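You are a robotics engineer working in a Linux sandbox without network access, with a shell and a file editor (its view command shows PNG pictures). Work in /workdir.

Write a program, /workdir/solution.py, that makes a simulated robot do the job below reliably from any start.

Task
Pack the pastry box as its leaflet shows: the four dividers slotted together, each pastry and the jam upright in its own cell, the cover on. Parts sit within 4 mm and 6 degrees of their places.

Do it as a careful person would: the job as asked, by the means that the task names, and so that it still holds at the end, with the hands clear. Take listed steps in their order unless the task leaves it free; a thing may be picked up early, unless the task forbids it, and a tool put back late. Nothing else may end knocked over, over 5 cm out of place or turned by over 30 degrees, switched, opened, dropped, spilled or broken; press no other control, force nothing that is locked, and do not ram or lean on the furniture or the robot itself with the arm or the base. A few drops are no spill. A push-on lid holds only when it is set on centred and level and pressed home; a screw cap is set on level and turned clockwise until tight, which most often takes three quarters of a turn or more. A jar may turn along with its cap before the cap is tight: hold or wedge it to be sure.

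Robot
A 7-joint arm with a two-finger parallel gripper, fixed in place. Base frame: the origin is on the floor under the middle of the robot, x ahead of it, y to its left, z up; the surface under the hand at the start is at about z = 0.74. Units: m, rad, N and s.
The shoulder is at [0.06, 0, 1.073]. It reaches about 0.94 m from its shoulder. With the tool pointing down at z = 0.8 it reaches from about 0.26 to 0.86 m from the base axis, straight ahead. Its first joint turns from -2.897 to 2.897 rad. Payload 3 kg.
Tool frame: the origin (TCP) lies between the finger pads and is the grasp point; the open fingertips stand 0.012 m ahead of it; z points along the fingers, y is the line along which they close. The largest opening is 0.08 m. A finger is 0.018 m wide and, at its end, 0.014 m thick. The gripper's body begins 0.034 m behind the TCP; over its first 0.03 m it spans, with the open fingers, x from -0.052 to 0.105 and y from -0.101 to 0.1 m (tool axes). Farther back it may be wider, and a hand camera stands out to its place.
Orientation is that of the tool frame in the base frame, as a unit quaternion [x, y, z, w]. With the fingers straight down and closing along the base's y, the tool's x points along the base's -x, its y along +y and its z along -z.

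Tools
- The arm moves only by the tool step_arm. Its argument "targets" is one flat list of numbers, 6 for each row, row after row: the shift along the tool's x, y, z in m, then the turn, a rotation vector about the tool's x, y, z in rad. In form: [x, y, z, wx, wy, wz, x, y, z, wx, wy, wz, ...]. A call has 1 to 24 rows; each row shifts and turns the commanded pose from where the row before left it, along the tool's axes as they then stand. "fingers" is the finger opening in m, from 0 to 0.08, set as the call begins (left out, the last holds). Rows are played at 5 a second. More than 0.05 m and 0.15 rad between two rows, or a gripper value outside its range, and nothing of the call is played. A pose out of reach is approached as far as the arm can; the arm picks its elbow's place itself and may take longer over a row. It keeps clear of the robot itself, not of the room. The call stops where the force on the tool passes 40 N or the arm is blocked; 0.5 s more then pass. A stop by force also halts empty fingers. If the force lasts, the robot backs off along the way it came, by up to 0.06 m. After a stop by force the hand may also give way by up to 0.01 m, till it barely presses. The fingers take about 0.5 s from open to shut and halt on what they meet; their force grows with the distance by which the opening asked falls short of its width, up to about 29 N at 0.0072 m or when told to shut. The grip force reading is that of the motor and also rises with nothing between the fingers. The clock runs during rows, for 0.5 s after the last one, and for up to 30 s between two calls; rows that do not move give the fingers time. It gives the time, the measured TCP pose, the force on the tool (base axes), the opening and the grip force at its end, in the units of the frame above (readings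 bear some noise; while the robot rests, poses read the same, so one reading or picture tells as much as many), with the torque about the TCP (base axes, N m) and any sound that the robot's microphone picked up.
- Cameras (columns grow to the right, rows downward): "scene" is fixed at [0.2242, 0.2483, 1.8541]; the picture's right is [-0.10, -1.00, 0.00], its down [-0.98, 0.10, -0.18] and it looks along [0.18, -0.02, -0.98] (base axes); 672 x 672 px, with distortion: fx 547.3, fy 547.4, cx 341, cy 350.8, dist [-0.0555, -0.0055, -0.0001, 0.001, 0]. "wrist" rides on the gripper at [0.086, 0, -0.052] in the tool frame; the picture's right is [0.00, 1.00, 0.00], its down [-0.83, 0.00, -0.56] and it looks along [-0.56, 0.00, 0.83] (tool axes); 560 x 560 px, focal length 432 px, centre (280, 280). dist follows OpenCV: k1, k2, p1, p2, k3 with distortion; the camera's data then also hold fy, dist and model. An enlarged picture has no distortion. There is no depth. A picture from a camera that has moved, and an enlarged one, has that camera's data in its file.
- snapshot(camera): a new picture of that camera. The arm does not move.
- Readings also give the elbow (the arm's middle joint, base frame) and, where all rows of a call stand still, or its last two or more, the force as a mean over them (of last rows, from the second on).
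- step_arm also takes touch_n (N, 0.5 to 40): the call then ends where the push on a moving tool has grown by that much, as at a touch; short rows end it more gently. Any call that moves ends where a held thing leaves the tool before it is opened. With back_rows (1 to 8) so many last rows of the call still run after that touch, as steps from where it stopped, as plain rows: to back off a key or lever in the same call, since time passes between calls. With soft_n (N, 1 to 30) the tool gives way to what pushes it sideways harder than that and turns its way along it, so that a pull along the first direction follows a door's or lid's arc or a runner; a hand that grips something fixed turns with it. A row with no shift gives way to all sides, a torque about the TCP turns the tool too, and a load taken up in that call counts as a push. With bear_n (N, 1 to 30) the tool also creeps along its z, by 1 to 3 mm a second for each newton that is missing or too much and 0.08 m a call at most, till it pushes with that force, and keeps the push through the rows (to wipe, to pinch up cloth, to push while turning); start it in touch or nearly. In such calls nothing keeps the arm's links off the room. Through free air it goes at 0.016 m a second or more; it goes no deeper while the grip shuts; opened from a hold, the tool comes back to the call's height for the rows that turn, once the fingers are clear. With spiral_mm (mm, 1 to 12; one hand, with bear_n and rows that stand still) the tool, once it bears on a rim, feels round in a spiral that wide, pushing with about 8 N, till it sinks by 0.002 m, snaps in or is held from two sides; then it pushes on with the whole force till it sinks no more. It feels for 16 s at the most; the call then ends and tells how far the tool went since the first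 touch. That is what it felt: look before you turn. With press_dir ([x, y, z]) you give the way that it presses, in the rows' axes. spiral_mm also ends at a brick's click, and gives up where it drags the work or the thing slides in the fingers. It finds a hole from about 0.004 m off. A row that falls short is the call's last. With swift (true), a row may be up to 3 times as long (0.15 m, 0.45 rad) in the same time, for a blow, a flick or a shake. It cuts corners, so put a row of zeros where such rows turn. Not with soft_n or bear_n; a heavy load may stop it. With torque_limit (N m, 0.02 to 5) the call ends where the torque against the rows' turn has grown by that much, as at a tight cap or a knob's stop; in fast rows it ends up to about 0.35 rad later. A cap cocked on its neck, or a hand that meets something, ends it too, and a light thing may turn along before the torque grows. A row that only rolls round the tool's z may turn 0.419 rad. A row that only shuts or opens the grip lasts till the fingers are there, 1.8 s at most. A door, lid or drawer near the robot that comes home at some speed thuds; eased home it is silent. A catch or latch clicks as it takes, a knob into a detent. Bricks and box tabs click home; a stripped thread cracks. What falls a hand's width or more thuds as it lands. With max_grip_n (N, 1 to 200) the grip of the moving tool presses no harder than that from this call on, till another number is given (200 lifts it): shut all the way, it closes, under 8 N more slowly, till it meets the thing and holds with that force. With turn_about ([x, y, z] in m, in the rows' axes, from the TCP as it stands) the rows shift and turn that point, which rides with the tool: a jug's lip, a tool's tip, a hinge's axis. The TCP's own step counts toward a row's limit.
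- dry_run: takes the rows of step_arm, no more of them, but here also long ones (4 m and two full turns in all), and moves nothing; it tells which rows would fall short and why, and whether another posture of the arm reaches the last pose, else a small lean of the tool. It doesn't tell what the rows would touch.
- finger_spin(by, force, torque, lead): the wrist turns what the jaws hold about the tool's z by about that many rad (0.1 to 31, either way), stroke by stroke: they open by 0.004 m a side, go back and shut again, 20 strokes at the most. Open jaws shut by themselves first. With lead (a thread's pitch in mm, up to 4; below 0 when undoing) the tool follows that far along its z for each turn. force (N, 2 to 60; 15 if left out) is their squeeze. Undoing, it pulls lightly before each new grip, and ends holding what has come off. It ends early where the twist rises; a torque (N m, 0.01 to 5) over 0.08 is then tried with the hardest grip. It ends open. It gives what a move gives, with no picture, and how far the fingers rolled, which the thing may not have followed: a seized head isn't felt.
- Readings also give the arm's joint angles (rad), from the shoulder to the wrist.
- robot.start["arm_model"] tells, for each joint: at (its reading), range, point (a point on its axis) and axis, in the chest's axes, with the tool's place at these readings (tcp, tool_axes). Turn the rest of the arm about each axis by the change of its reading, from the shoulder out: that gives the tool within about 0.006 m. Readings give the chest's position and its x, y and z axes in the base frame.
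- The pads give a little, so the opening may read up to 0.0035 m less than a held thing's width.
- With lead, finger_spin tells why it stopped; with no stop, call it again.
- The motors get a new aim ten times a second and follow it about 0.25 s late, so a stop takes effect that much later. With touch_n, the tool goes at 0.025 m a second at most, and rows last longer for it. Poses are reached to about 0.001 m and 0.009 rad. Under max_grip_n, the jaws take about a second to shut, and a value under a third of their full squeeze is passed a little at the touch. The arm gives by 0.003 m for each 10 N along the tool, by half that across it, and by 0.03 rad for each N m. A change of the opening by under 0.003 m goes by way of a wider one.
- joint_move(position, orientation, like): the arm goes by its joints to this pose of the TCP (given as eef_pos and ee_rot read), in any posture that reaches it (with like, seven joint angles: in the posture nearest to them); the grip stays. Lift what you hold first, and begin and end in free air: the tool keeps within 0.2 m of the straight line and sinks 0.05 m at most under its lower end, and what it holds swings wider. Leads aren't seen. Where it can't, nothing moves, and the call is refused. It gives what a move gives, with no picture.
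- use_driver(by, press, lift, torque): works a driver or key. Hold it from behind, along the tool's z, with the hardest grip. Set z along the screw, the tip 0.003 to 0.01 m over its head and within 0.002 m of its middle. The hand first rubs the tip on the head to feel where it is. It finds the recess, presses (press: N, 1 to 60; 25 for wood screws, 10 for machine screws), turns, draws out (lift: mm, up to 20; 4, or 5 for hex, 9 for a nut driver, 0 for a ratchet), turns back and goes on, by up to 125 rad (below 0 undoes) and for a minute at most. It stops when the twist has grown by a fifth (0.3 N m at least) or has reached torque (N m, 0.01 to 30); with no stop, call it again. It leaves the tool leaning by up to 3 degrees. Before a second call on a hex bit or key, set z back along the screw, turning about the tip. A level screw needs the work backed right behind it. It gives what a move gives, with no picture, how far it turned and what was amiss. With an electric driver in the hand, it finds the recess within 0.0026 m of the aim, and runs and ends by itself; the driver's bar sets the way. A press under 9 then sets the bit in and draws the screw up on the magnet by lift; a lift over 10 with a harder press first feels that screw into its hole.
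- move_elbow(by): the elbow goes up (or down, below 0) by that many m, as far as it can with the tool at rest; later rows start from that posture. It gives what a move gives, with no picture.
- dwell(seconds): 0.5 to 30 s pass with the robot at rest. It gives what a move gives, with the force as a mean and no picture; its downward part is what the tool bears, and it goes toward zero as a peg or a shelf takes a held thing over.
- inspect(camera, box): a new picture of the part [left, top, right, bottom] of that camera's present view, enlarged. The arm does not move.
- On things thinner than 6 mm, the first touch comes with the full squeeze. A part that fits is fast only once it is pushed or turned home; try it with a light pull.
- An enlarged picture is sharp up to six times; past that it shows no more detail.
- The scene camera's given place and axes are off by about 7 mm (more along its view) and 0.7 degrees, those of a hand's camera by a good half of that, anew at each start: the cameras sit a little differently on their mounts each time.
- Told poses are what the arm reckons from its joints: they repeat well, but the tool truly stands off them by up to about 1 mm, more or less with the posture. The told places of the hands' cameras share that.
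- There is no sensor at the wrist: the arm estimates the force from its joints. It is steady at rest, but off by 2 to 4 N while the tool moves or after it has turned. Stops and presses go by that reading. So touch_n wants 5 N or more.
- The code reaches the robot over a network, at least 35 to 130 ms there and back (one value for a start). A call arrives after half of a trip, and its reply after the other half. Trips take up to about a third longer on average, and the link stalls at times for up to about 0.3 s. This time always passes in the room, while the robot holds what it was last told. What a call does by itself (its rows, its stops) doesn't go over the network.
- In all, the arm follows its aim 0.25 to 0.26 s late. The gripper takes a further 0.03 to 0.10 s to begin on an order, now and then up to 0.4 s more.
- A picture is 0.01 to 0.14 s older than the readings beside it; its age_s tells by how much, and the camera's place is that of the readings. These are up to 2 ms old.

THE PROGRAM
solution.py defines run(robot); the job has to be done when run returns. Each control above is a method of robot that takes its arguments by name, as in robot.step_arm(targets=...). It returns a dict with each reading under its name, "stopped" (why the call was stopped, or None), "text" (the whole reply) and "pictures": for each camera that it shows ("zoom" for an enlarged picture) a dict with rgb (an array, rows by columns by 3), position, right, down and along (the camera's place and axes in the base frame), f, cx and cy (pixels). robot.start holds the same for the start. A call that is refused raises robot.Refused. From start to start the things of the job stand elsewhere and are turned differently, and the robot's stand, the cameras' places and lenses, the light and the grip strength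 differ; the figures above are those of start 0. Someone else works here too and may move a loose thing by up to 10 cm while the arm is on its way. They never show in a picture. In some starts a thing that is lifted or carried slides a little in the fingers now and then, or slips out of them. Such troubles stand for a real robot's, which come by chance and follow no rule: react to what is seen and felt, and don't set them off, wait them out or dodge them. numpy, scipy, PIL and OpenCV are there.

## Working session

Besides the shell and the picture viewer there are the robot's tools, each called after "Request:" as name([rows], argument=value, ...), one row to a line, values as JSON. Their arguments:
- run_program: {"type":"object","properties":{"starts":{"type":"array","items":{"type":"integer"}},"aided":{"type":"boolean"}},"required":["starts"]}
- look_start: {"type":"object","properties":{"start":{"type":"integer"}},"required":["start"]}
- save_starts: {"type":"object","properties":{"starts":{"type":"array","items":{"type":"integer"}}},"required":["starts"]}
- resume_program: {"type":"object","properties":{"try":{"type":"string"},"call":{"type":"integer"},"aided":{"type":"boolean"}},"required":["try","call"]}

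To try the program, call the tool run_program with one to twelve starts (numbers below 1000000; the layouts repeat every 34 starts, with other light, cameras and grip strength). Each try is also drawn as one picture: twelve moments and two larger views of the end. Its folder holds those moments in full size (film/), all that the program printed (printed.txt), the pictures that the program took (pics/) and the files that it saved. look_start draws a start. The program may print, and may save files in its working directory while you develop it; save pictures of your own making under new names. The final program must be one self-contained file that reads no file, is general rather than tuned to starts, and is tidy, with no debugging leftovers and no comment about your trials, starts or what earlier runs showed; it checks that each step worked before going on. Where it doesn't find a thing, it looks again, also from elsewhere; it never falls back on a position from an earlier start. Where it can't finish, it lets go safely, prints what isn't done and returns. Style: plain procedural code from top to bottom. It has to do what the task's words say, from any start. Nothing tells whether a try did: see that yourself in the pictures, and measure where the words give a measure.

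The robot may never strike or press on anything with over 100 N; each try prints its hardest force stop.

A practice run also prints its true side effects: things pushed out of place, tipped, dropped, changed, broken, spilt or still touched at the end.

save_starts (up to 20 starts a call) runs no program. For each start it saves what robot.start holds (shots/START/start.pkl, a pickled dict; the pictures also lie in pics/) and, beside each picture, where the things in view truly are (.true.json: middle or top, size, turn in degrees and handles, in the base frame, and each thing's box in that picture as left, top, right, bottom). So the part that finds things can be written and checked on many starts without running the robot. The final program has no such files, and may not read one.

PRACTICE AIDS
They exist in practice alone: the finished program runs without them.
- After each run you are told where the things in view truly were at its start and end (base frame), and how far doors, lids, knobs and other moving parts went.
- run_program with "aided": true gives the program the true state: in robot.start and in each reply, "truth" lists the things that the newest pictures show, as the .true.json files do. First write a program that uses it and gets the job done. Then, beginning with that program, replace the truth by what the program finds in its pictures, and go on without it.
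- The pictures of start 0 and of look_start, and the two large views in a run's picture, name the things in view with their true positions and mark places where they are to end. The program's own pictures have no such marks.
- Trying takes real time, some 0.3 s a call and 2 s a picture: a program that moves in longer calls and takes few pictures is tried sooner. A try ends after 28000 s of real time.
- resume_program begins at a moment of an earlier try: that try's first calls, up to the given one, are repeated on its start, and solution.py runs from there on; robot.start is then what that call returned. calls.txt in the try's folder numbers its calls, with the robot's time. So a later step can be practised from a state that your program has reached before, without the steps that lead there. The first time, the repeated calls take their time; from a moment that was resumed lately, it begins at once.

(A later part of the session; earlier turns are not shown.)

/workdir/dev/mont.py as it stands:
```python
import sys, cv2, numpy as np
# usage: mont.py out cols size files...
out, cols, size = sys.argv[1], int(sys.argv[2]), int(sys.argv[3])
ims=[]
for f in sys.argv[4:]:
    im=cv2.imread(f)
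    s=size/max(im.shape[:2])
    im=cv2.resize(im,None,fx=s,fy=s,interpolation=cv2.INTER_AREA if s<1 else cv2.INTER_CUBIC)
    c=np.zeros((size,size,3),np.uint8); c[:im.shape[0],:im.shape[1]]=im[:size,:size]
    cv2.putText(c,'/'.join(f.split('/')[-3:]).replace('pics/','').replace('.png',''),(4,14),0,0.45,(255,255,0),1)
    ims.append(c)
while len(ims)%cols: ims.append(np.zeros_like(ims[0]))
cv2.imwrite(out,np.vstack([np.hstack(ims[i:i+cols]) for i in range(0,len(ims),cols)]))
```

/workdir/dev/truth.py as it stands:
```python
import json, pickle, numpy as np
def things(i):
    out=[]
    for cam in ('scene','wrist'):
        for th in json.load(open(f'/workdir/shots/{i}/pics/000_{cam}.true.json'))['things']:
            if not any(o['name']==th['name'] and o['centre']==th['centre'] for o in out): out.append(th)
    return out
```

View /workdir/view/m_scene1.png

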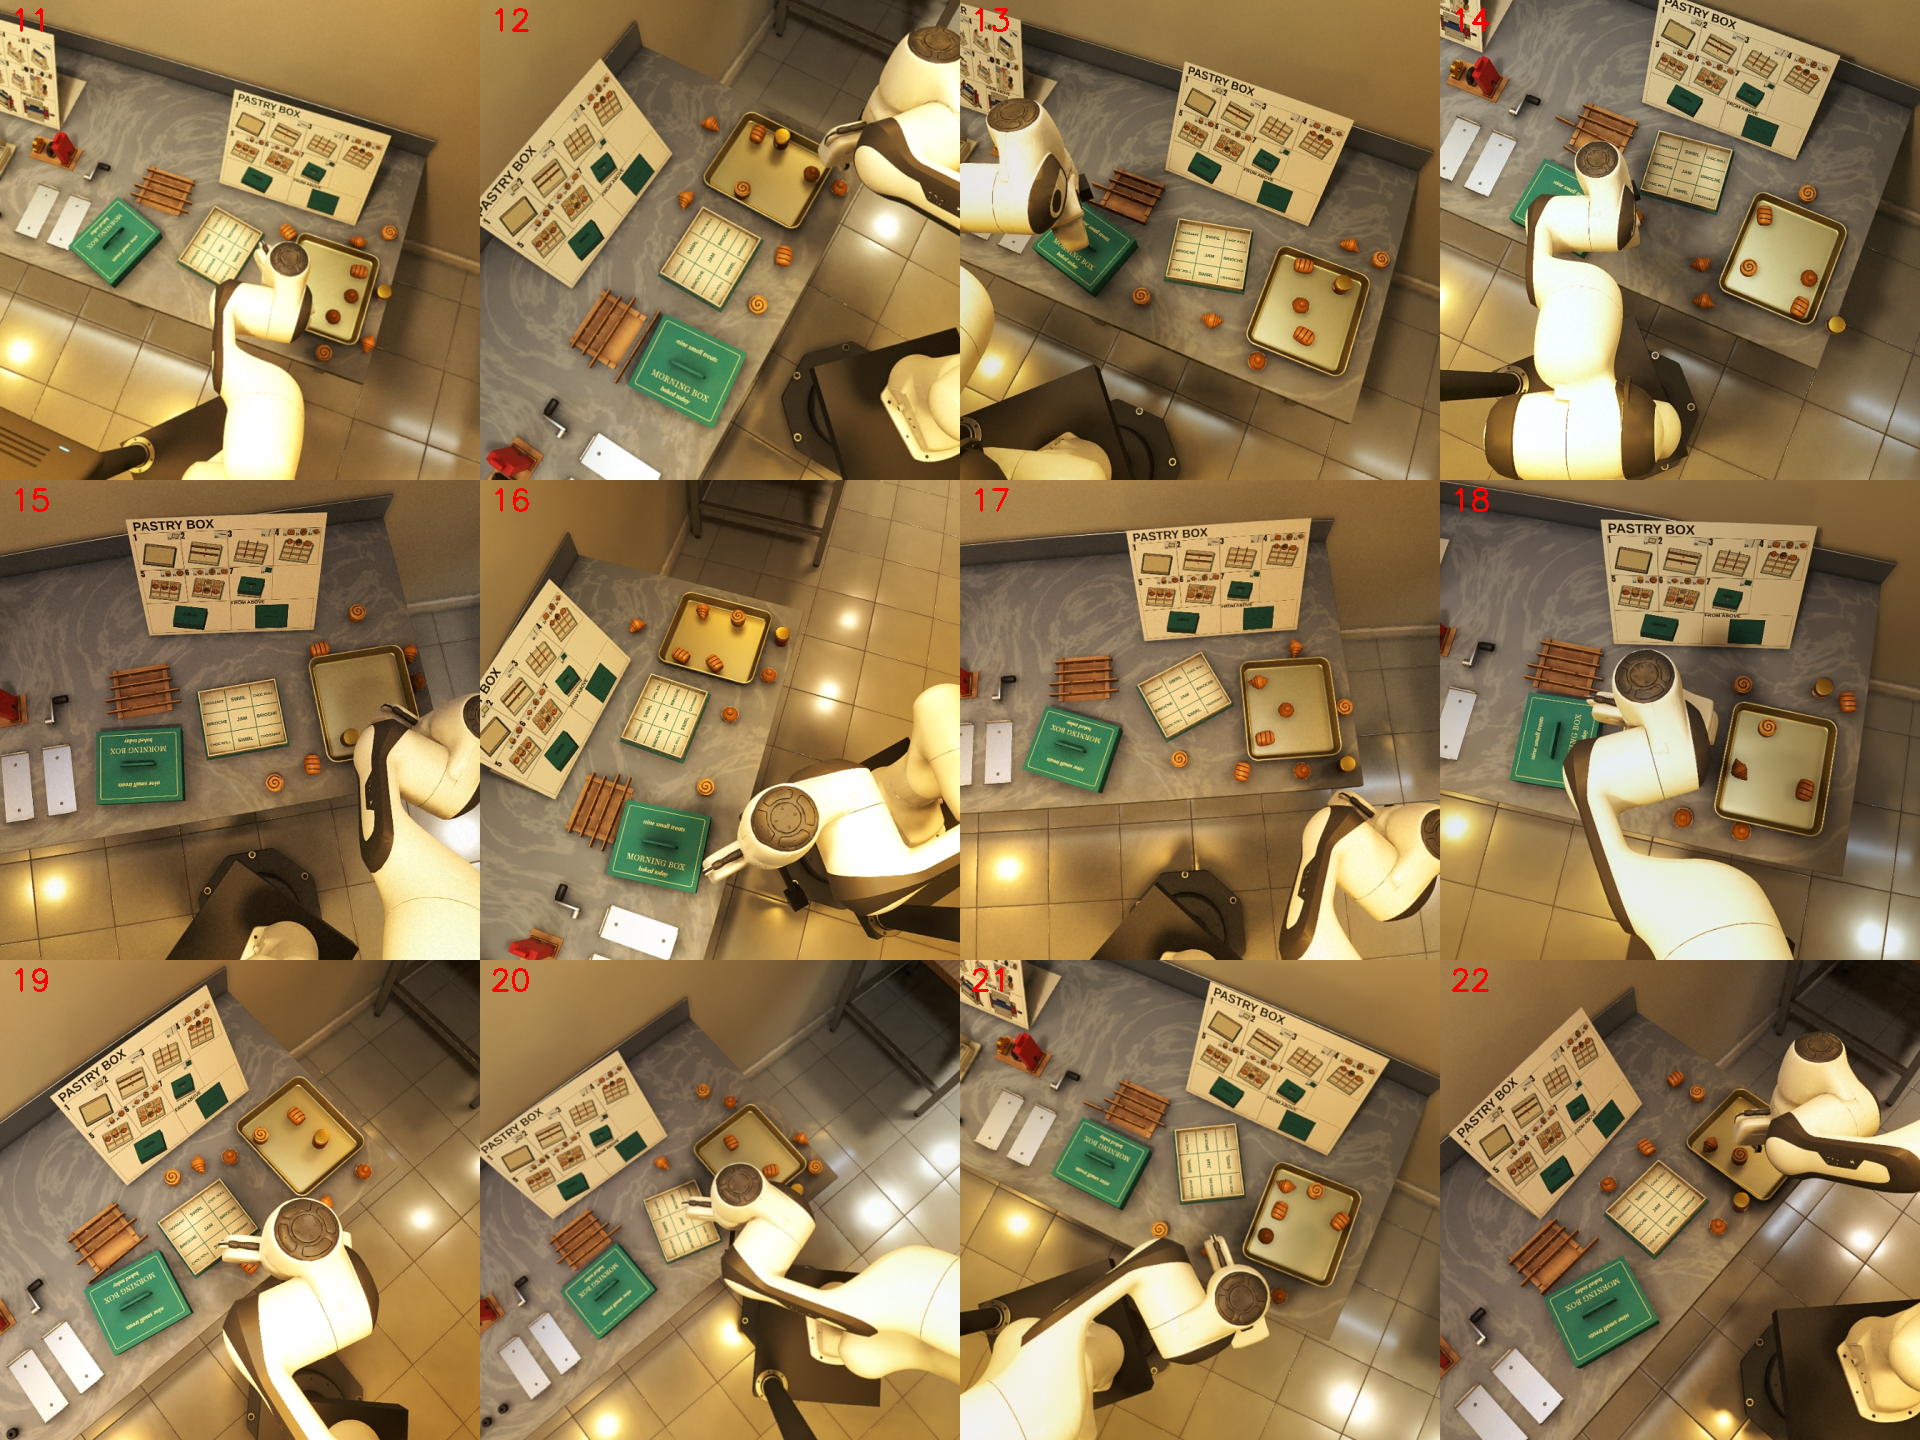

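View /workdir/view/m_scene2.png

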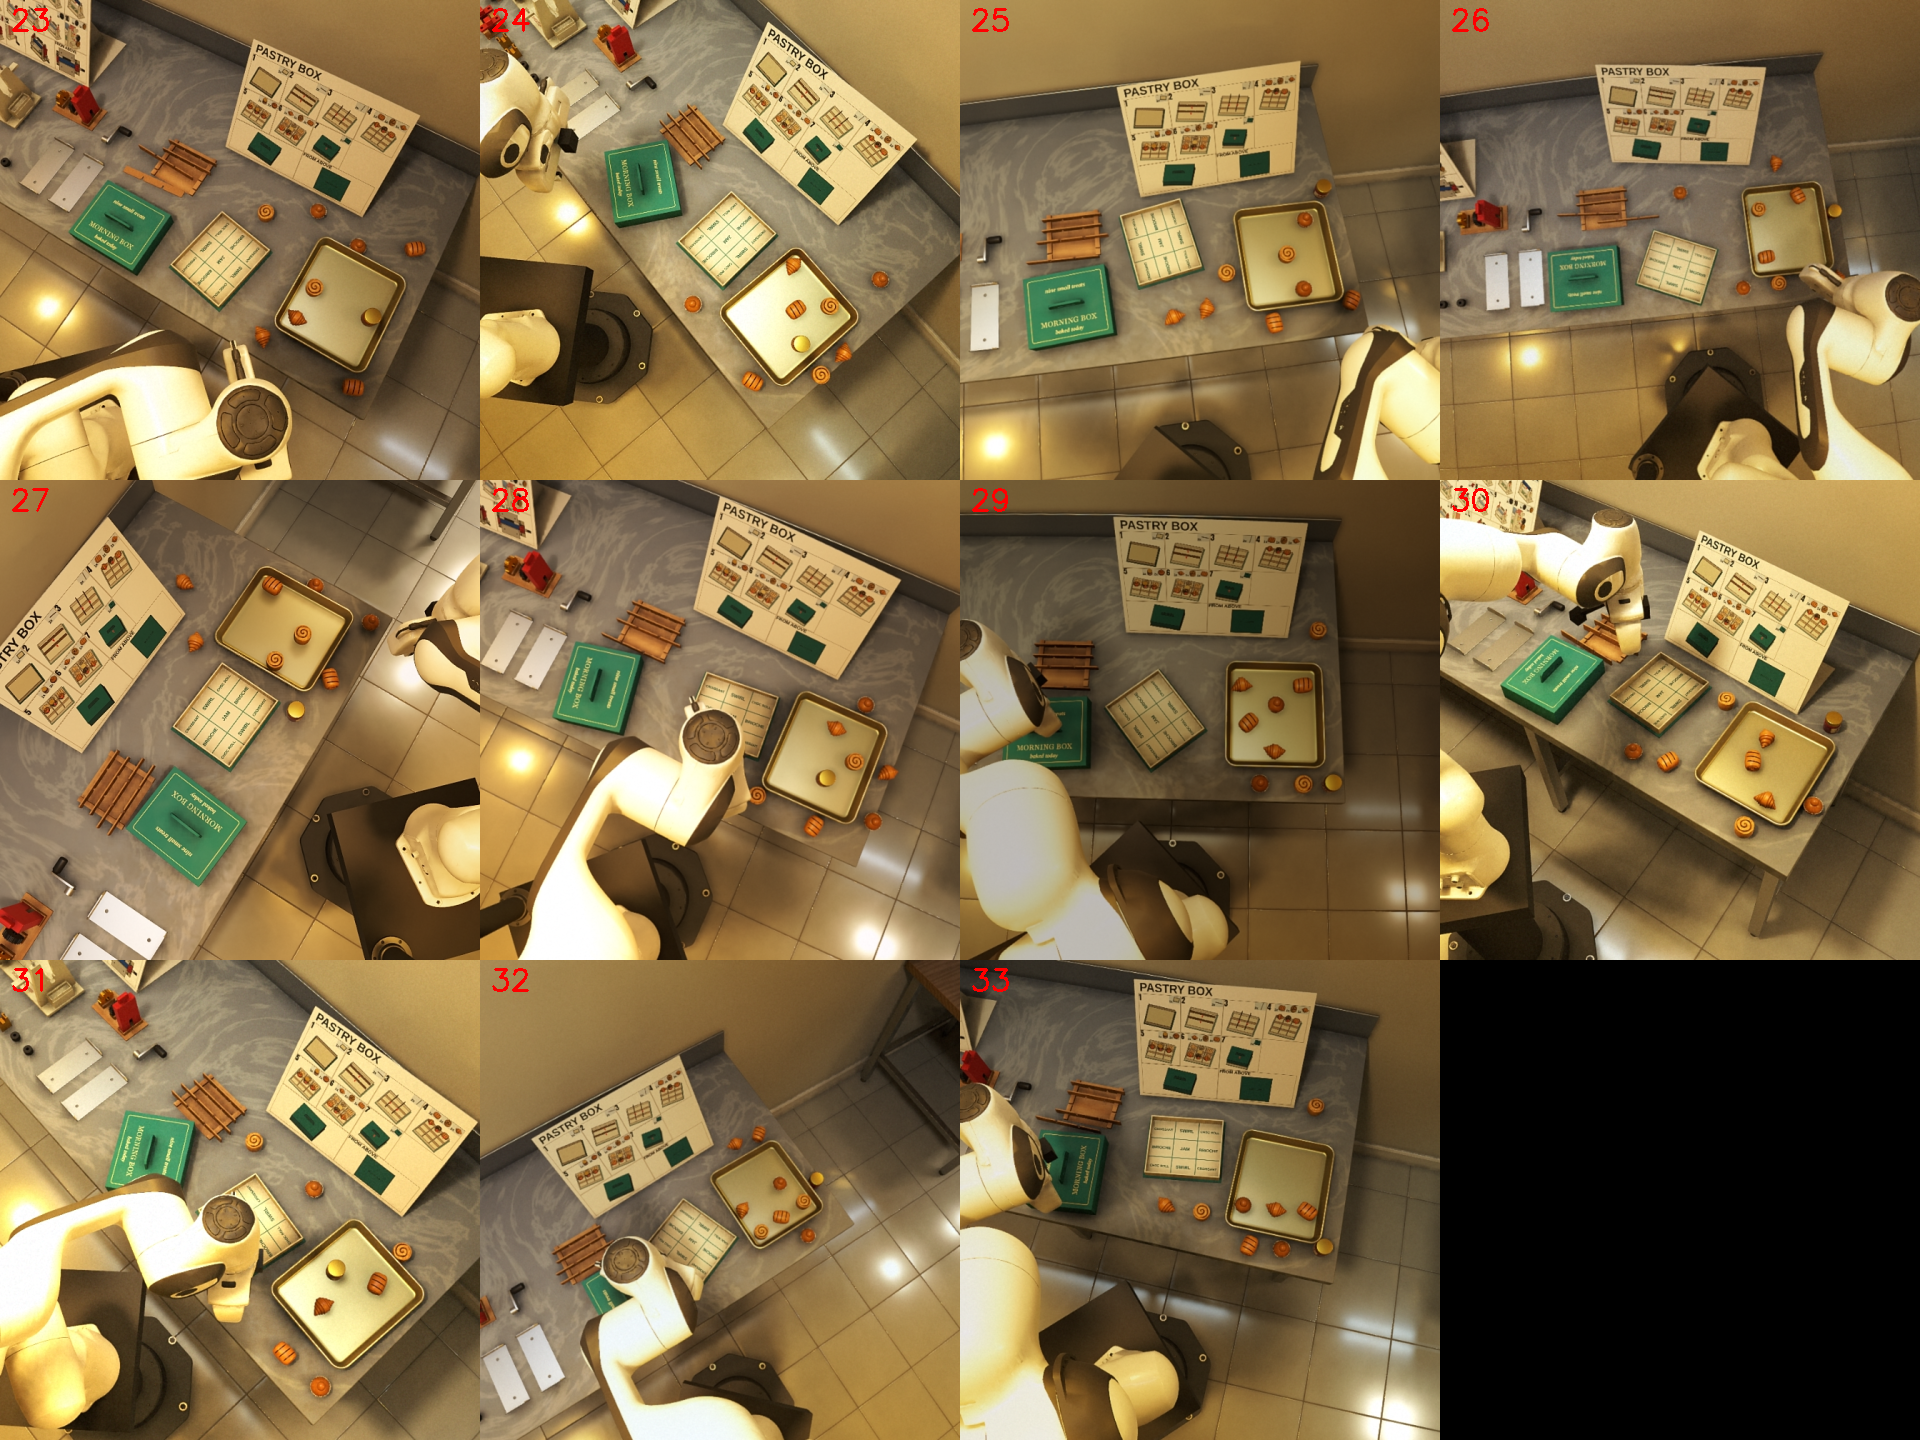

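```bash
cd /workdir; python3 -c "
import pickle, numpy as np, cv2
np.set_printoptions(precision=4,suppress=True,linewidth=200)
ims=[]
for i in range(34):
    s=pickle.load(open(f'shots/{i}/start.pkl','rb'))
    m=s['arm_model']; R=np.array(m['tool_axes']).T; w=s['pictures']['wrist']
    if i<10: print(i,R.T@(w['position']-s['eef_pos']),R.T@w['right'],R.T@w['along'],w['f'],w['cx'],w['cy'],np.array(m['tcp'])+s['chest position']-s['eef_pos'], s['joint angles'])
    if i<12: ims.append(w['rgb'][400:])
cv2.imwrite('view/a.png',np.vstack([np.hstack(ims[i:i+2]) for i in range(0,12,2)])[:,:,::-1])
"
```

```text
0 [ 0.0871  0.0006 -0.0514] [-0.0006  1.     -0.0001] [-0.562  -0.0001  0.8271] 432.0 280.0 280.0 [-0.0001  0.      0.0001] [0.086, -0.524, 0.0, 2.731, 0.0, 0.935, 0.086]
1 [ 0.086  -0.0009 -0.0509] [-0.0001  1.     -0.0008] [-0.563   0.0006  0.8265] 432.0 280.0 280.0 [ 0.      0.0002 -0.0001] [0.649, -0.339, 0.002, 2.491, 0.0, 0.99, 0.649]
2 [ 0.0855 -0.0009 -0.051 ] [-0.0006  1.      0.0011] [-0.5624 -0.0013  0.8268] 432.0 280.0 280.0 [0.0001 0.     0.0001] [1.265, -0.145, 0.204, 2.503, 0.042, 0.78, 1.438]
3 [ 0.086   0.0011 -0.0509] [-0.0004  1.     -0.0012] [-0.5616  0.0007  0.8274] 432.0 280.0 280.0 [ 0.0001 -0.0001  0.    ] [1.396, -0.424, 0.002, 2.67, 0.0, 0.895, 1.396]
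4 [ 0.0864  0.0006 -0.0514] [ 0.0014  1.     -0.0003] [-0.5634  0.001   0.8263] 432.0 280.0 280.0 [ 0.     -0.0003  0.0001] [1.08, -0.201, 0.012, 2.454, 0.003, 0.887, 1.089]
5 [ 0.0856  0.0003 -0.0512] [0.0005 1.     0.0003] [-0.5617 -0.      0.8275] 432.0 280.0 280.0 [ 0.     -0.0002 -0.0001] [0.845, 0.012, 0.009, 2.274, 0.0, 0.857, 0.852]
6 [ 0.086   0.0012 -0.0508] [-0.0006  1.     -0.    ] [-0.5632 -0.0002  0.8264] 432.0 280.0 280.0 [ 0.      0.0001 -0.    ] [0.501, -0.393, -0.002, 2.618, 0.0, 0.916, 0.499]
7 [ 0.0865  0.0009 -0.0501] [-0.0003  1.     -0.0018] [-0.5625  0.0015  0.8269] 432.0 280.0 280.0 [-0.0002 -0.0001  0.0001] [0.473, -0.414, 0.012, 2.63, 0.007, 0.925, 0.48]
8 [ 0.0854  0.0001 -0.0513] [-0.0008  1.      0.0001] [-0.5616 -0.0004  0.8275] 432.0 280.0 280.0 [-0.0004 -0.0001  0.0002] [0.082, -0.194, 0.009, 2.529, 0.002, 0.806, 0.087]
9 [ 0.0873  0.0008 -0.051 ] [-0.0015  1.      0.0004] [-0.562  -0.0012  0.8272] 432.0 280.0 280.0 [-0.     -0.0001 -0.0003] [1.152, -0.494, 0.021, 2.601, 0.012, 1.033, 1.166]
```

View /workdir/view/a.png

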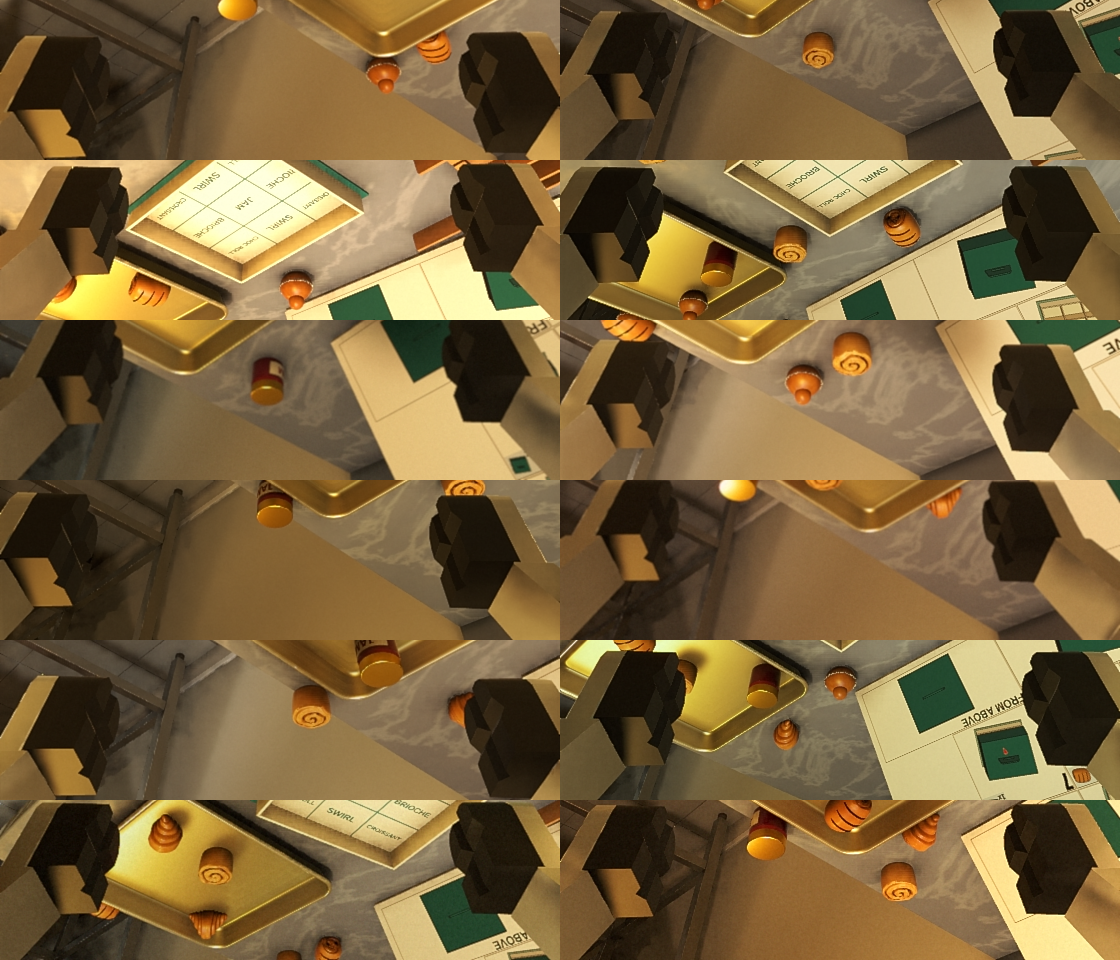

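```bash
cd /workdir; cat > dev/explib.py <<'EOF'
import numpy as np, pickle, time
from scipy.spatial.transform import Rotation as Rot
np.set_printoptions(precision=4,suppress=True,linewidth=200)
def down(yaw):
    c,s=np.cos(yaw),np.sin(yaw)
    return np.array([[-c,-s,0],[-s,c,0],[0,0,-1.]])
def ry(a): return Rot.from_rotvec([0,a,0]).as_matrix()
def rx(a): return Rot.from_rotvec([a,0,0]).as_matrix()
class X:
    def __init__(s,robot):
        s.robot=robot; s.r=robot.start; s.log=[]; s.sync(); s.truth=robot.start.get('truth')
    def sync(s):
        s.p=np.array(s.r['eef_pos']); s.R=Rot.from_quat(s.r['ee_rot']).as_matrix()
    def meas(s):
        return np.array(s.r['eef_pos']), Rot.from_quat(s.r['ee_rot']).as_matrix()
    def go(s,p,R=None,step=0.045,settle=1,say=None,sync=True,**k):
        if sync: s.sync()
        p=np.array(p,float); R=s.R if R is None else R
        p0,R0=s.p,s.R
        rv=Rot.from_matrix(R0.T@R).as_rotvec()
        n=int(max(np.linalg.norm(p-p0)/step,np.linalg.norm(rv)/0.14,0)+1)
        rows=[]
        for i in range(n):
            Ri=R0@Rot.from_rotvec(rv*i/n).as_matrix()
            rows.append(list(Ri.T@(p-p0)/n)+list(rv/n))
        rows+=[[0]*6]*settle
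        for a in range(0,len(rows),24):
            s.r=s.robot.step_arm(targets=[float(x) for row in rows[a:a+24] for x in row],**k)
            if s.r['stopped']: break
        s.p,s.R=p,R
        mp,mR=s.meas()
        extra=[l for l in s.r['text'].split('\n') if l.split(':')[0] not in ('t','eef_pos','ee_rot','wrist_force','moment','finger_gap','finger_force','joint angles','elbow','chest position','chest axes',"joints allow a turn about the tool's z of")]
        print(say or 'go','t',s.r['t'],'at',mp,'err mm',np.round((mp-p)*1000,1),'mrad',np.round(Rot.from_matrix(mR@R.T).as_rotvec()*1000),'F',s.r['wrist_force'],'gap',s.r['finger_gap'],s.r['finger_force'],s.r['stopped'] or '',*extra)
        return s.r
    def grip(s,w,n=3,**k):
        s.r=s.robot.step_arm(targets=[0.]*6*n,fingers=w,**k)
        print('grip',w,'t',s.r['t'],s.r['eef_pos'],'F',s.r['wrist_force'],'gap',s.r['finger_gap'],s.r['finger_force'],s.r['stopped'] or '')
    def snap(s,tag,cam='wrist',box=None):
        r=s.robot.snapshot(camera=cam) if box is None else s.robot.inspect(camera=cam,box=[int(b) for b in box])
        pic=list(r['pictures'].values())[0]
        s.truth=r.get('truth')
        s.log.append(dict(tag=tag,pic=pic,pose=s.meas(),truth=s.truth,gap=s.r['finger_gap'],joints=s.r['joint angles']))
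        return pic
    def look(s,target,yaw,dist,pitch=0.0,tag='',roll=0):
        R=down(yaw)@rx(roll)@ry(pitch)
        cam=np.array(target)-R@np.array([-0.5616,0,0.8274])*dist
        s.go(cam-R@np.array([0.086,0,-0.052]),R,settle=3)
        return s.snap(tag)
    def scene_zoom(s,tag,p,half=56):
        c=s.robot.start['pictures']['scene']; d=np.array(p)-c['position']
        u=c['cx']+c['f']*(d@c['right'])/(d@c['along']); v=c['cy']+c['f']*(d@c['down'])/(d@c['along'])
        return s.snap(tag,'scene',[u-half,v-half,u+half,v+half])
    def save(s): pickle.dump(s.log,open('log.pkl','wb'))
EOF
cat > dev/e2.py <<'EOF'
def run(robot):
    x=X(robot)
    T=robot.start['truth']
    for t in T: print(t['name'],t['centre'],t['yaw'])
    x.go([0.45,0.1,1.0],down(0.3),settle=0,sync=False)
    for i in range(4): x.go(x.p,settle=1,sync=False)
    x.go([0.55,0.2,0.95],down(0.6),settle=0,sync=False)
    for i in range(3): x.go(x.p,settle=1,sync=False)
    x.go([0.45,0.1,1.0],down(0.3),settle=3,sync=False)
    x.go([0.45,0.1,1.0],down(0.3),settle=3,sync=True)
    x.go([0.45,0.1,1.0],down(0.3),settle=3,sync=True)
    x.scene_zoom('hand',[0.45,0.1,1.05],112)
    x.go([0.45,0.1,1.0],down(1.8),settle=3)
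    x.scene_zoom('hand',[0.45,0.1,1.05],112)
    x.scene_zoom('tip',[0.45,0.1,1.0],56)
    x.go([0.45,0.1,1.0],down(0.3),settle=3)
    x.grip(0.02)
    x.scene_zoom('tip',[0.45,0.1,1.0],56)
    x.grip(0.08)
    x.save()
    seen=set()
    for t in sorted(T,key=lambda t:np.hypot(*t['centre'][:2])):
        if not t['name'].startswith('mini') or t['name'] in seen: continue
        seen.add(t['name'])
        c=np.array(t['centre']); az=np.arctan2(c[1],c[0]-.06)
        y0=np.radians(t['yaw']); y0=az+(y0-az+np.pi/4)%(np.pi/2)-np.pi/4
        for dy,pitch,d in ((0,0.596,0.2),(0,-0.3,0.2),(np.pi/2 if y0<az else -np.pi/2,-0.3,0.2)):
            x.look(c,y0+dy,d,pitch,t['name'])
            x.snap(t['name']+' zoom',box=[210,210,350,350])
        x.go(c+[0,0,0.2],down(az))
    x.save()
EOF
cat dev/explib.py dev/e2.py > solution.py
```

```text
(no output)
```

Request:
run_program(starts=[2], aided=true)

```text
start 2: the program ran to its end; ended at 90 s after 70 calls; force stops 0; side effects: none; picture: runs/005_start2/film.png
truly, at the start (base frame, m): pastry box middle [0.427, 0.41, 0.752], turned -44.0 degrees; long divider middle [0.293, 0.647, 0.752], turned -45.0 degrees; short divider middle [0.336, 0.689, 0.752], turned -45.0 degrees; long divider middle [0.428, 0.67, 0.75], turned -45.0 degrees; short divider middle [0.357, 0.711, 0.752], turned -45.0 degrees; mini chocolate roll middle [0.241, 0.383, 0.755], turned 60.0 degrees; mini cinnamon swirl middle [0.506, 0.211, 0.756], turned -100.0 degrees; mini croissant middle [0.574, 0.173, 0.757], turned -9.0 degrees; mini brioche middle [0.585, 0.468, 0.759], turned 62.0 degrees; mini jam pot middle [0.614, 0.106, 0.762], turned -45.0 degrees; mini brioche middle [0.474, 0.113, 0.759], turned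 -76.0 degrees; mini croissant middle [0.599, 0.015, 0.756], turned -75.0 degrees; mini cinnamon swirl middle [0.757, 0.115, 0.755], turned -81.0 degrees; mini chocolate roll middle [0.581, 0.285, 0.757], turned -122.0 degrees; box cover middle [0.166, 0.562, 0.779], turned 116.0 degrees; feed shelf middle [0.03, 0.709, 0.75], turned 45.0 degrees
truly, at the end (base frame, m): pastry box middle [0.427, 0.41, 0.752], turned -44.0 degrees; long divider middle [0.293, 0.647, 0.752], turned -45.0 degrees; short divider middle [0.336, 0.689, 0.752], turned -45.0 degrees; long divider middle [0.428, 0.67, 0.75], turned -45.0 degrees; short divider middle [0.357, 0.711, 0.752], turned -45.0 degrees; mini chocolate roll middle [0.241, 0.383, 0.755], turned 60.0 degrees; mini cinnamon swirl middle [0.506, 0.211, 0.756], turned -100.0 degrees; mini croissant middle [0.574, 0.173, 0.757], turned -9.0 degrees; mini brioche middle [0.585, 0.468, 0.759], turned 62.0 degrees; mini jam pot middle [0.614, 0.106, 0.762], turned -45.0 degrees; mini brioche middle [0.474, 0.113, 0.759], turned -76.0 degrees; mini croissant middle [0.599, 0.015, 0.756], turned -75.0 degrees; mini cinnamon swirl middle [0.757, 0.115, 0.755], turned -81.0 degrees; mini chocolate roll middle [0.581, 0.285, 0.757], turned -122.0 degrees; box cover middle [0.166, 0.562, 0.779], turned 116.0 degrees; pastry pan middle [0.617, 0.211, 0.753], turned -45.0 degrees
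 force: [-0.93, -0.19, 0.58]
go t 38.0 at [0.2923 0.3535 0.8562] err mm [ 0.5 -0.2  0.6] mrad [-0. -5.  2.] F [-1.3, 0.4, -0.8] gap 0.0799 0.1  mean force: [-1.12, 0.52, -0.62]
go t 41.2 at [0.2414 0.383  0.955 ] err mm [ 0.4  0.  -0. ] mrad [ 3.  2. -5.] F [0.9, 1.1, 0.7] gap 0.0799 0.0 
go t 44.3 at [0.5156 0.1239 0.8682] err mm [0.9 0.8 0.5] mrad [-6.  3.  5.] F [0.6, 0.7, 0.1] gap 0.0799 0.1  mean force: [0.7, 0.4, 0.25]
go t 47.1 at [0.4174 0.0986 0.8596] err mm [ 0.3 -0.2 -0. ] mrad [ 4. -3. -2.] F [-1.0, 0.1, 1.1] gap 0.0799 0.0  mean force: [-0.93, -0.21, 1.79]
go t 51.0 at [0.4876 0.0564 0.86  ] err mm [-0.6  0.3  0.4] mrad [-5. -1.  5.] F [-0.3, 0.3, -1.1] gap 0.0799 0.0  mean force: [-0.26, 0.37, -0.94]
go t 54.4 at [0.4747 0.1124 0.9588] err mm [ 0.7 -0.6 -0.2] mrad [ 6.  3. -4.] F [0.1, 0.5, 1.3] gap 0.0799 0.0 
go t 56.8 at [0.5475 0.2042 0.8652] err mm [0.2 0.5 0.5] mrad [ 0. -3. -2.] F [-0.4, -0.6, 0.5] gap 0.0799 0.0  mean force: [-0.06, 0.06, -0.07]
go t 59.7 at [0.448  0.2203 0.857 ] err mm [-0.2 -0.9  0.4] mrad [-1.  8.  0.] F [0.5, 0.7, 2.1] gap 0.0799 0.1  mean force: [0.12, 0.4, 1.94]
go t 63.5 at [0.4961 0.1532 0.8568] err mm [ 0.3 -0.   0.2] mrad [-1. -6.  3.] F [-1.2, -0.7, 0.0] gap 0.0799 0.1  mean force: [-1.29, -0.28, -0.5]
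go t 66.1 at [0.5061 0.2113 0.9559] err mm [ 0.1  0.3 -0.1] mrad [-3. -3.  4.] F [-0.1, -0.4, 0.2] gap 0.0799 0.1 
go t 68.5 at [0.6388 0.0254 0.8636] err mm [-0.7 -0.4 -1.1] mrad [ 2.  2. -0.] F [0.4, 0.0, 0.8] gap 0.0799 0.0  mean force: [0.59, -0.11, 0.66]
go t 71.3 at [ 0.5418 -0.0001  0.8563] err mm [-0.5  0.1 -0.3] mrad [ 1.  0. -2.] F [-0.8, -0.9, 2.4] gap 0.0799 0.1  mean force: [-1.15, -0.79, 2.28]
go t 75.2 at [0.5839 0.0723 0.8568] err mm [0.1 0.6 0.2] mrad [-0. -4. -3.] F [-1.4, -0.5, 2.5] gap 0.0799 0.2  mean force: [-1.12, -0.65, 2.28]
go t 78.2 at [0.5996 0.0145 0.9567] err mm [ 0.6 -0.5  0.7] mrad [-2.  2. -2.] F [-0.8, -0.4, 1.2] gap 0.0799 0.0 
go t 80.8 at [0.6428 0.1366 0.8707] err mm [-0.8  1.   0. ] mrad [-1. -1.  1.] F [-0.1, -1.1, 1.0] gap 0.0799 0.1  mean force: [-0.05, -0.68, 0.83]
go t 83.6 at [0.5731 0.0645 0.863 ] err mm [ 0.6 -0.   0.4] mrad [-3.  5.  4.] F [-0.9, 0.2, 1.4] gap 0.0799 0.1  mean force: [-1.31, 0.32, 1.51]
go t 87.5 at [0.5726 0.1472 0.8631] err mm [ 0.1 -0.3  0.5] mrad [ 6. -7. -0.] F [-0.6, -0.5, 2.2] gap 0.0799 0.0  mean force: [-0.5, -0.31, 1.93]
go t 90.1 at [0.6139 0.106  0.9613] err mm [-0.1  0.  -0.7] mrad [-0.  2. -3.] F [-0.6, -1.1, 1.2] gap 0.0799 0.1
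```

```bash
cd /workdir; sed -n 17,36p runs/005_start2/printed.txt | cut -c1-130; ls runs/005_start2; python3 -c "
import pickle, numpy as np, cv2
np.set_printoptions(precision=4,suppress=True,linewidth=200)
L=pickle.load(open('runs/005_start2/log.pkl','rb'))
for l in L[4::4]:
    p,R=l['pose']; w=l['pic']; print(l['tag'],R.T@(w['position']-p),R.T@w['right'],R.T@w['along'])
cv2.imwrite('view/a.png',np.hstack([cv2.resize(l['pic']['rgb'],(480,480),interpolation=cv2.INTER_AREA) for l in L[:4]])[:,:,::-1])
Z=[cv2.resize(l['pic']['rgb'],(380,380),interpolation=cv2.INTER_AREA) for l in L if 'zoom' in l['tag']]
cv2.imwrite('view/b.png',np.hstack([np.vstack(Z[i:i+3]) for i in range(0,15,3)])[:,:,::-1])
"
```

```text
go t 2.8 at [0.449  0.0996 0.9994] err mm [-1.  -0.4 -0.6] mrad [2. 2. 1.] F [-0.6, 1.6, 1.5] gap 0.0799 0.1 
go t 3.8 at [0.4502 0.1    0.9995] err mm [ 0.2  0.  -0.5] mrad [-2. -2.  1.] F [-0.5, 0.7, 1.5] gap 0.0799 0.1  mean force: [-0.5
go t 4.8 at [0.4502 0.1001 0.9995] err mm [ 0.2  0.1 -0.5] mrad [-2. -2. -1.] F [-0.4, 0.9, 1.6] gap 0.0799 0.1  mean force: [-0.4
go t 5.8 at [0.4501 0.1001 0.9995] err mm [ 0.1  0.1 -0.5] mrad [-2. -2. -1.] F [-0.6, 1.0, 1.7] gap 0.0799 0.1  mean force: [-0.5
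go t 6.8 at [0.4502 0.1001 0.9995] err mm [ 0.2  0.1 -0.5] mrad [-2. -2. -1.] F [-0.7, 1.0, 1.8] gap 0.0799 0.0  mean force: [-0.7
go t 8.2 at [0.5507 0.2001 0.9497] err mm [ 0.7  0.1 -0.3] mrad [-3.  3.  1.] F [0.5, -0.1, 1.2] gap 0.0799 0.0 
go t 9.2 at [0.55   0.2002 0.9493] err mm [ 0.   0.2 -0.7] mrad [-3.  1. -1.] F [0.6, -0.2, 0.7] gap 0.0799 0.0  mean force: [0.41
go t 10.2 at [0.55   0.2002 0.9494] err mm [ 0.   0.2 -0.6] mrad [-3.  1. -1.] F [0.4, -0.4, 0.7] gap 0.0799 0.0  mean force: [0.4
go t 11.2 at [0.55   0.2001 0.9493] err mm [ 0.   0.1 -0.7] mrad [-3.  1. -1.] F [0.6, -0.5, 0.7] gap 0.0799 0.0  mean force: [0.5
go t 13.2 at [0.45   0.1002 0.9995] err mm [ 0.   0.2 -0.5] mrad [2. 2. 3.] F [-0.6, 0.6, 1.4] gap 0.0799 0.1  mean force: [-0.77,
go t 14.6 at [0.4499 0.1    1.0006] err mm [-0.1  0.   0.6] mrad [ 2.  2. -5.] F [0.3, 0.5, 1.5] gap 0.0799 0.0  mean force: [0.06
go t 16.0 at [0.4503 0.1002 0.9991] err mm [ 0.3  0.2 -0.9] mrad [-3. -5.  1.] F [-0.2, 0.5, 2.0] gap 0.0799 0.1  mean force: [-0.
go t 19.5 at [0.4504 0.1003 1.    ] err mm [0.4 0.3 0. ] mrad [-2.  1. -1.] F [0.5, 0.7, 0.1] gap 0.0799 0.0  mean force: [0.41, 0
go t 23.2 at [0.4502 0.1001 1.0002] err mm [0.2 0.1 0.2] mrad [2. 0. 3.] F [-0.8, 0.3, 0.6] gap 0.0799 0.1  mean force: [-0.82, 0.
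grip 0.02 t 24.8 [0.4503, 0.1001, 1.0002] F [-0.9, 0.5, 0.6] gap 0.0201 0.0 
grip 0.08 t 26.5 [0.4502, 0.1001, 1.0002] F [-0.7, 0.3, 0.7] gap 0.0799 0.0 
go t 29.5 at [0.2623 0.4192 0.8638] err mm [ 0.3 -0.1  0.1] mrad [ 1. -2.  0.] F [-0.4, 0.1, 1.1] gap 0.0799 0.1  mean force: [-0.
go t 33.6 at [0.211  0.3329 0.8554] err mm [-0.7  0.7 -0.2] mrad [-1.  3. -3.] F [-0.7, 0.4, 0.5] gap 0.0799 0.1  mean force: [-0.
go t 38.0 at [0.2923 0.3535 0.8562] err mm [ 0.5 -0.2  0.6] mrad [-0. -5.  2.] F [-1.3, 0.4, -0.8] gap 0.0799 0.1  mean force: [-1
go t 41.2 at [0.2414 0.383  0.955 ] err mm [ 0.4  0.  -0. ] mrad [ 3.  2. -5.] F [0.9, 1.1, 0.7] gap 0.0799 0.0 
calls.txt
film
film.png
log.pkl
pics
printed.txt
solution.py
mini chocolate roll [ 0.0861 -0.0011 -0.0511] [-0.0005  1.     -0.0005] [-0.5609  0.0001  0.8279]
mini chocolate roll [ 0.0879  0.0006 -0.0515] [-0.0023  1.     -0.0004] [-0.5624 -0.0009  0.8269]
mini brioche [ 0.0861 -0.0012 -0.0508] [ 0.0004  1.     -0.0001] [-0.5624  0.0003  0.8269]
mini cinnamon swirl [ 0.085  -0.0005 -0.0519] [-0.0018  1.      0.0012] [-0.5619 -0.002   0.8272]
mini cinnamon swirl [ 0.0873 -0.001  -0.0508] [-0.0001  1.      0.0014] [-0.5617 -0.0012  0.8273]
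mini croissant [ 0.0859 -0.0011 -0.051 ] [-0.0002  1.      0.0003] [-0.5616 -0.0002  0.8275]
mini jam pot [ 0.0857 -0.0011 -0.0509] [-0.0014  1.      0.0004] [-0.5632 -0.0011  0.8263]
mini jam pot [ 0.0855  0.0002 -0.0506] [-0.0014  1.      0.0003] [-0.5621 -0.001   0.8271]
```

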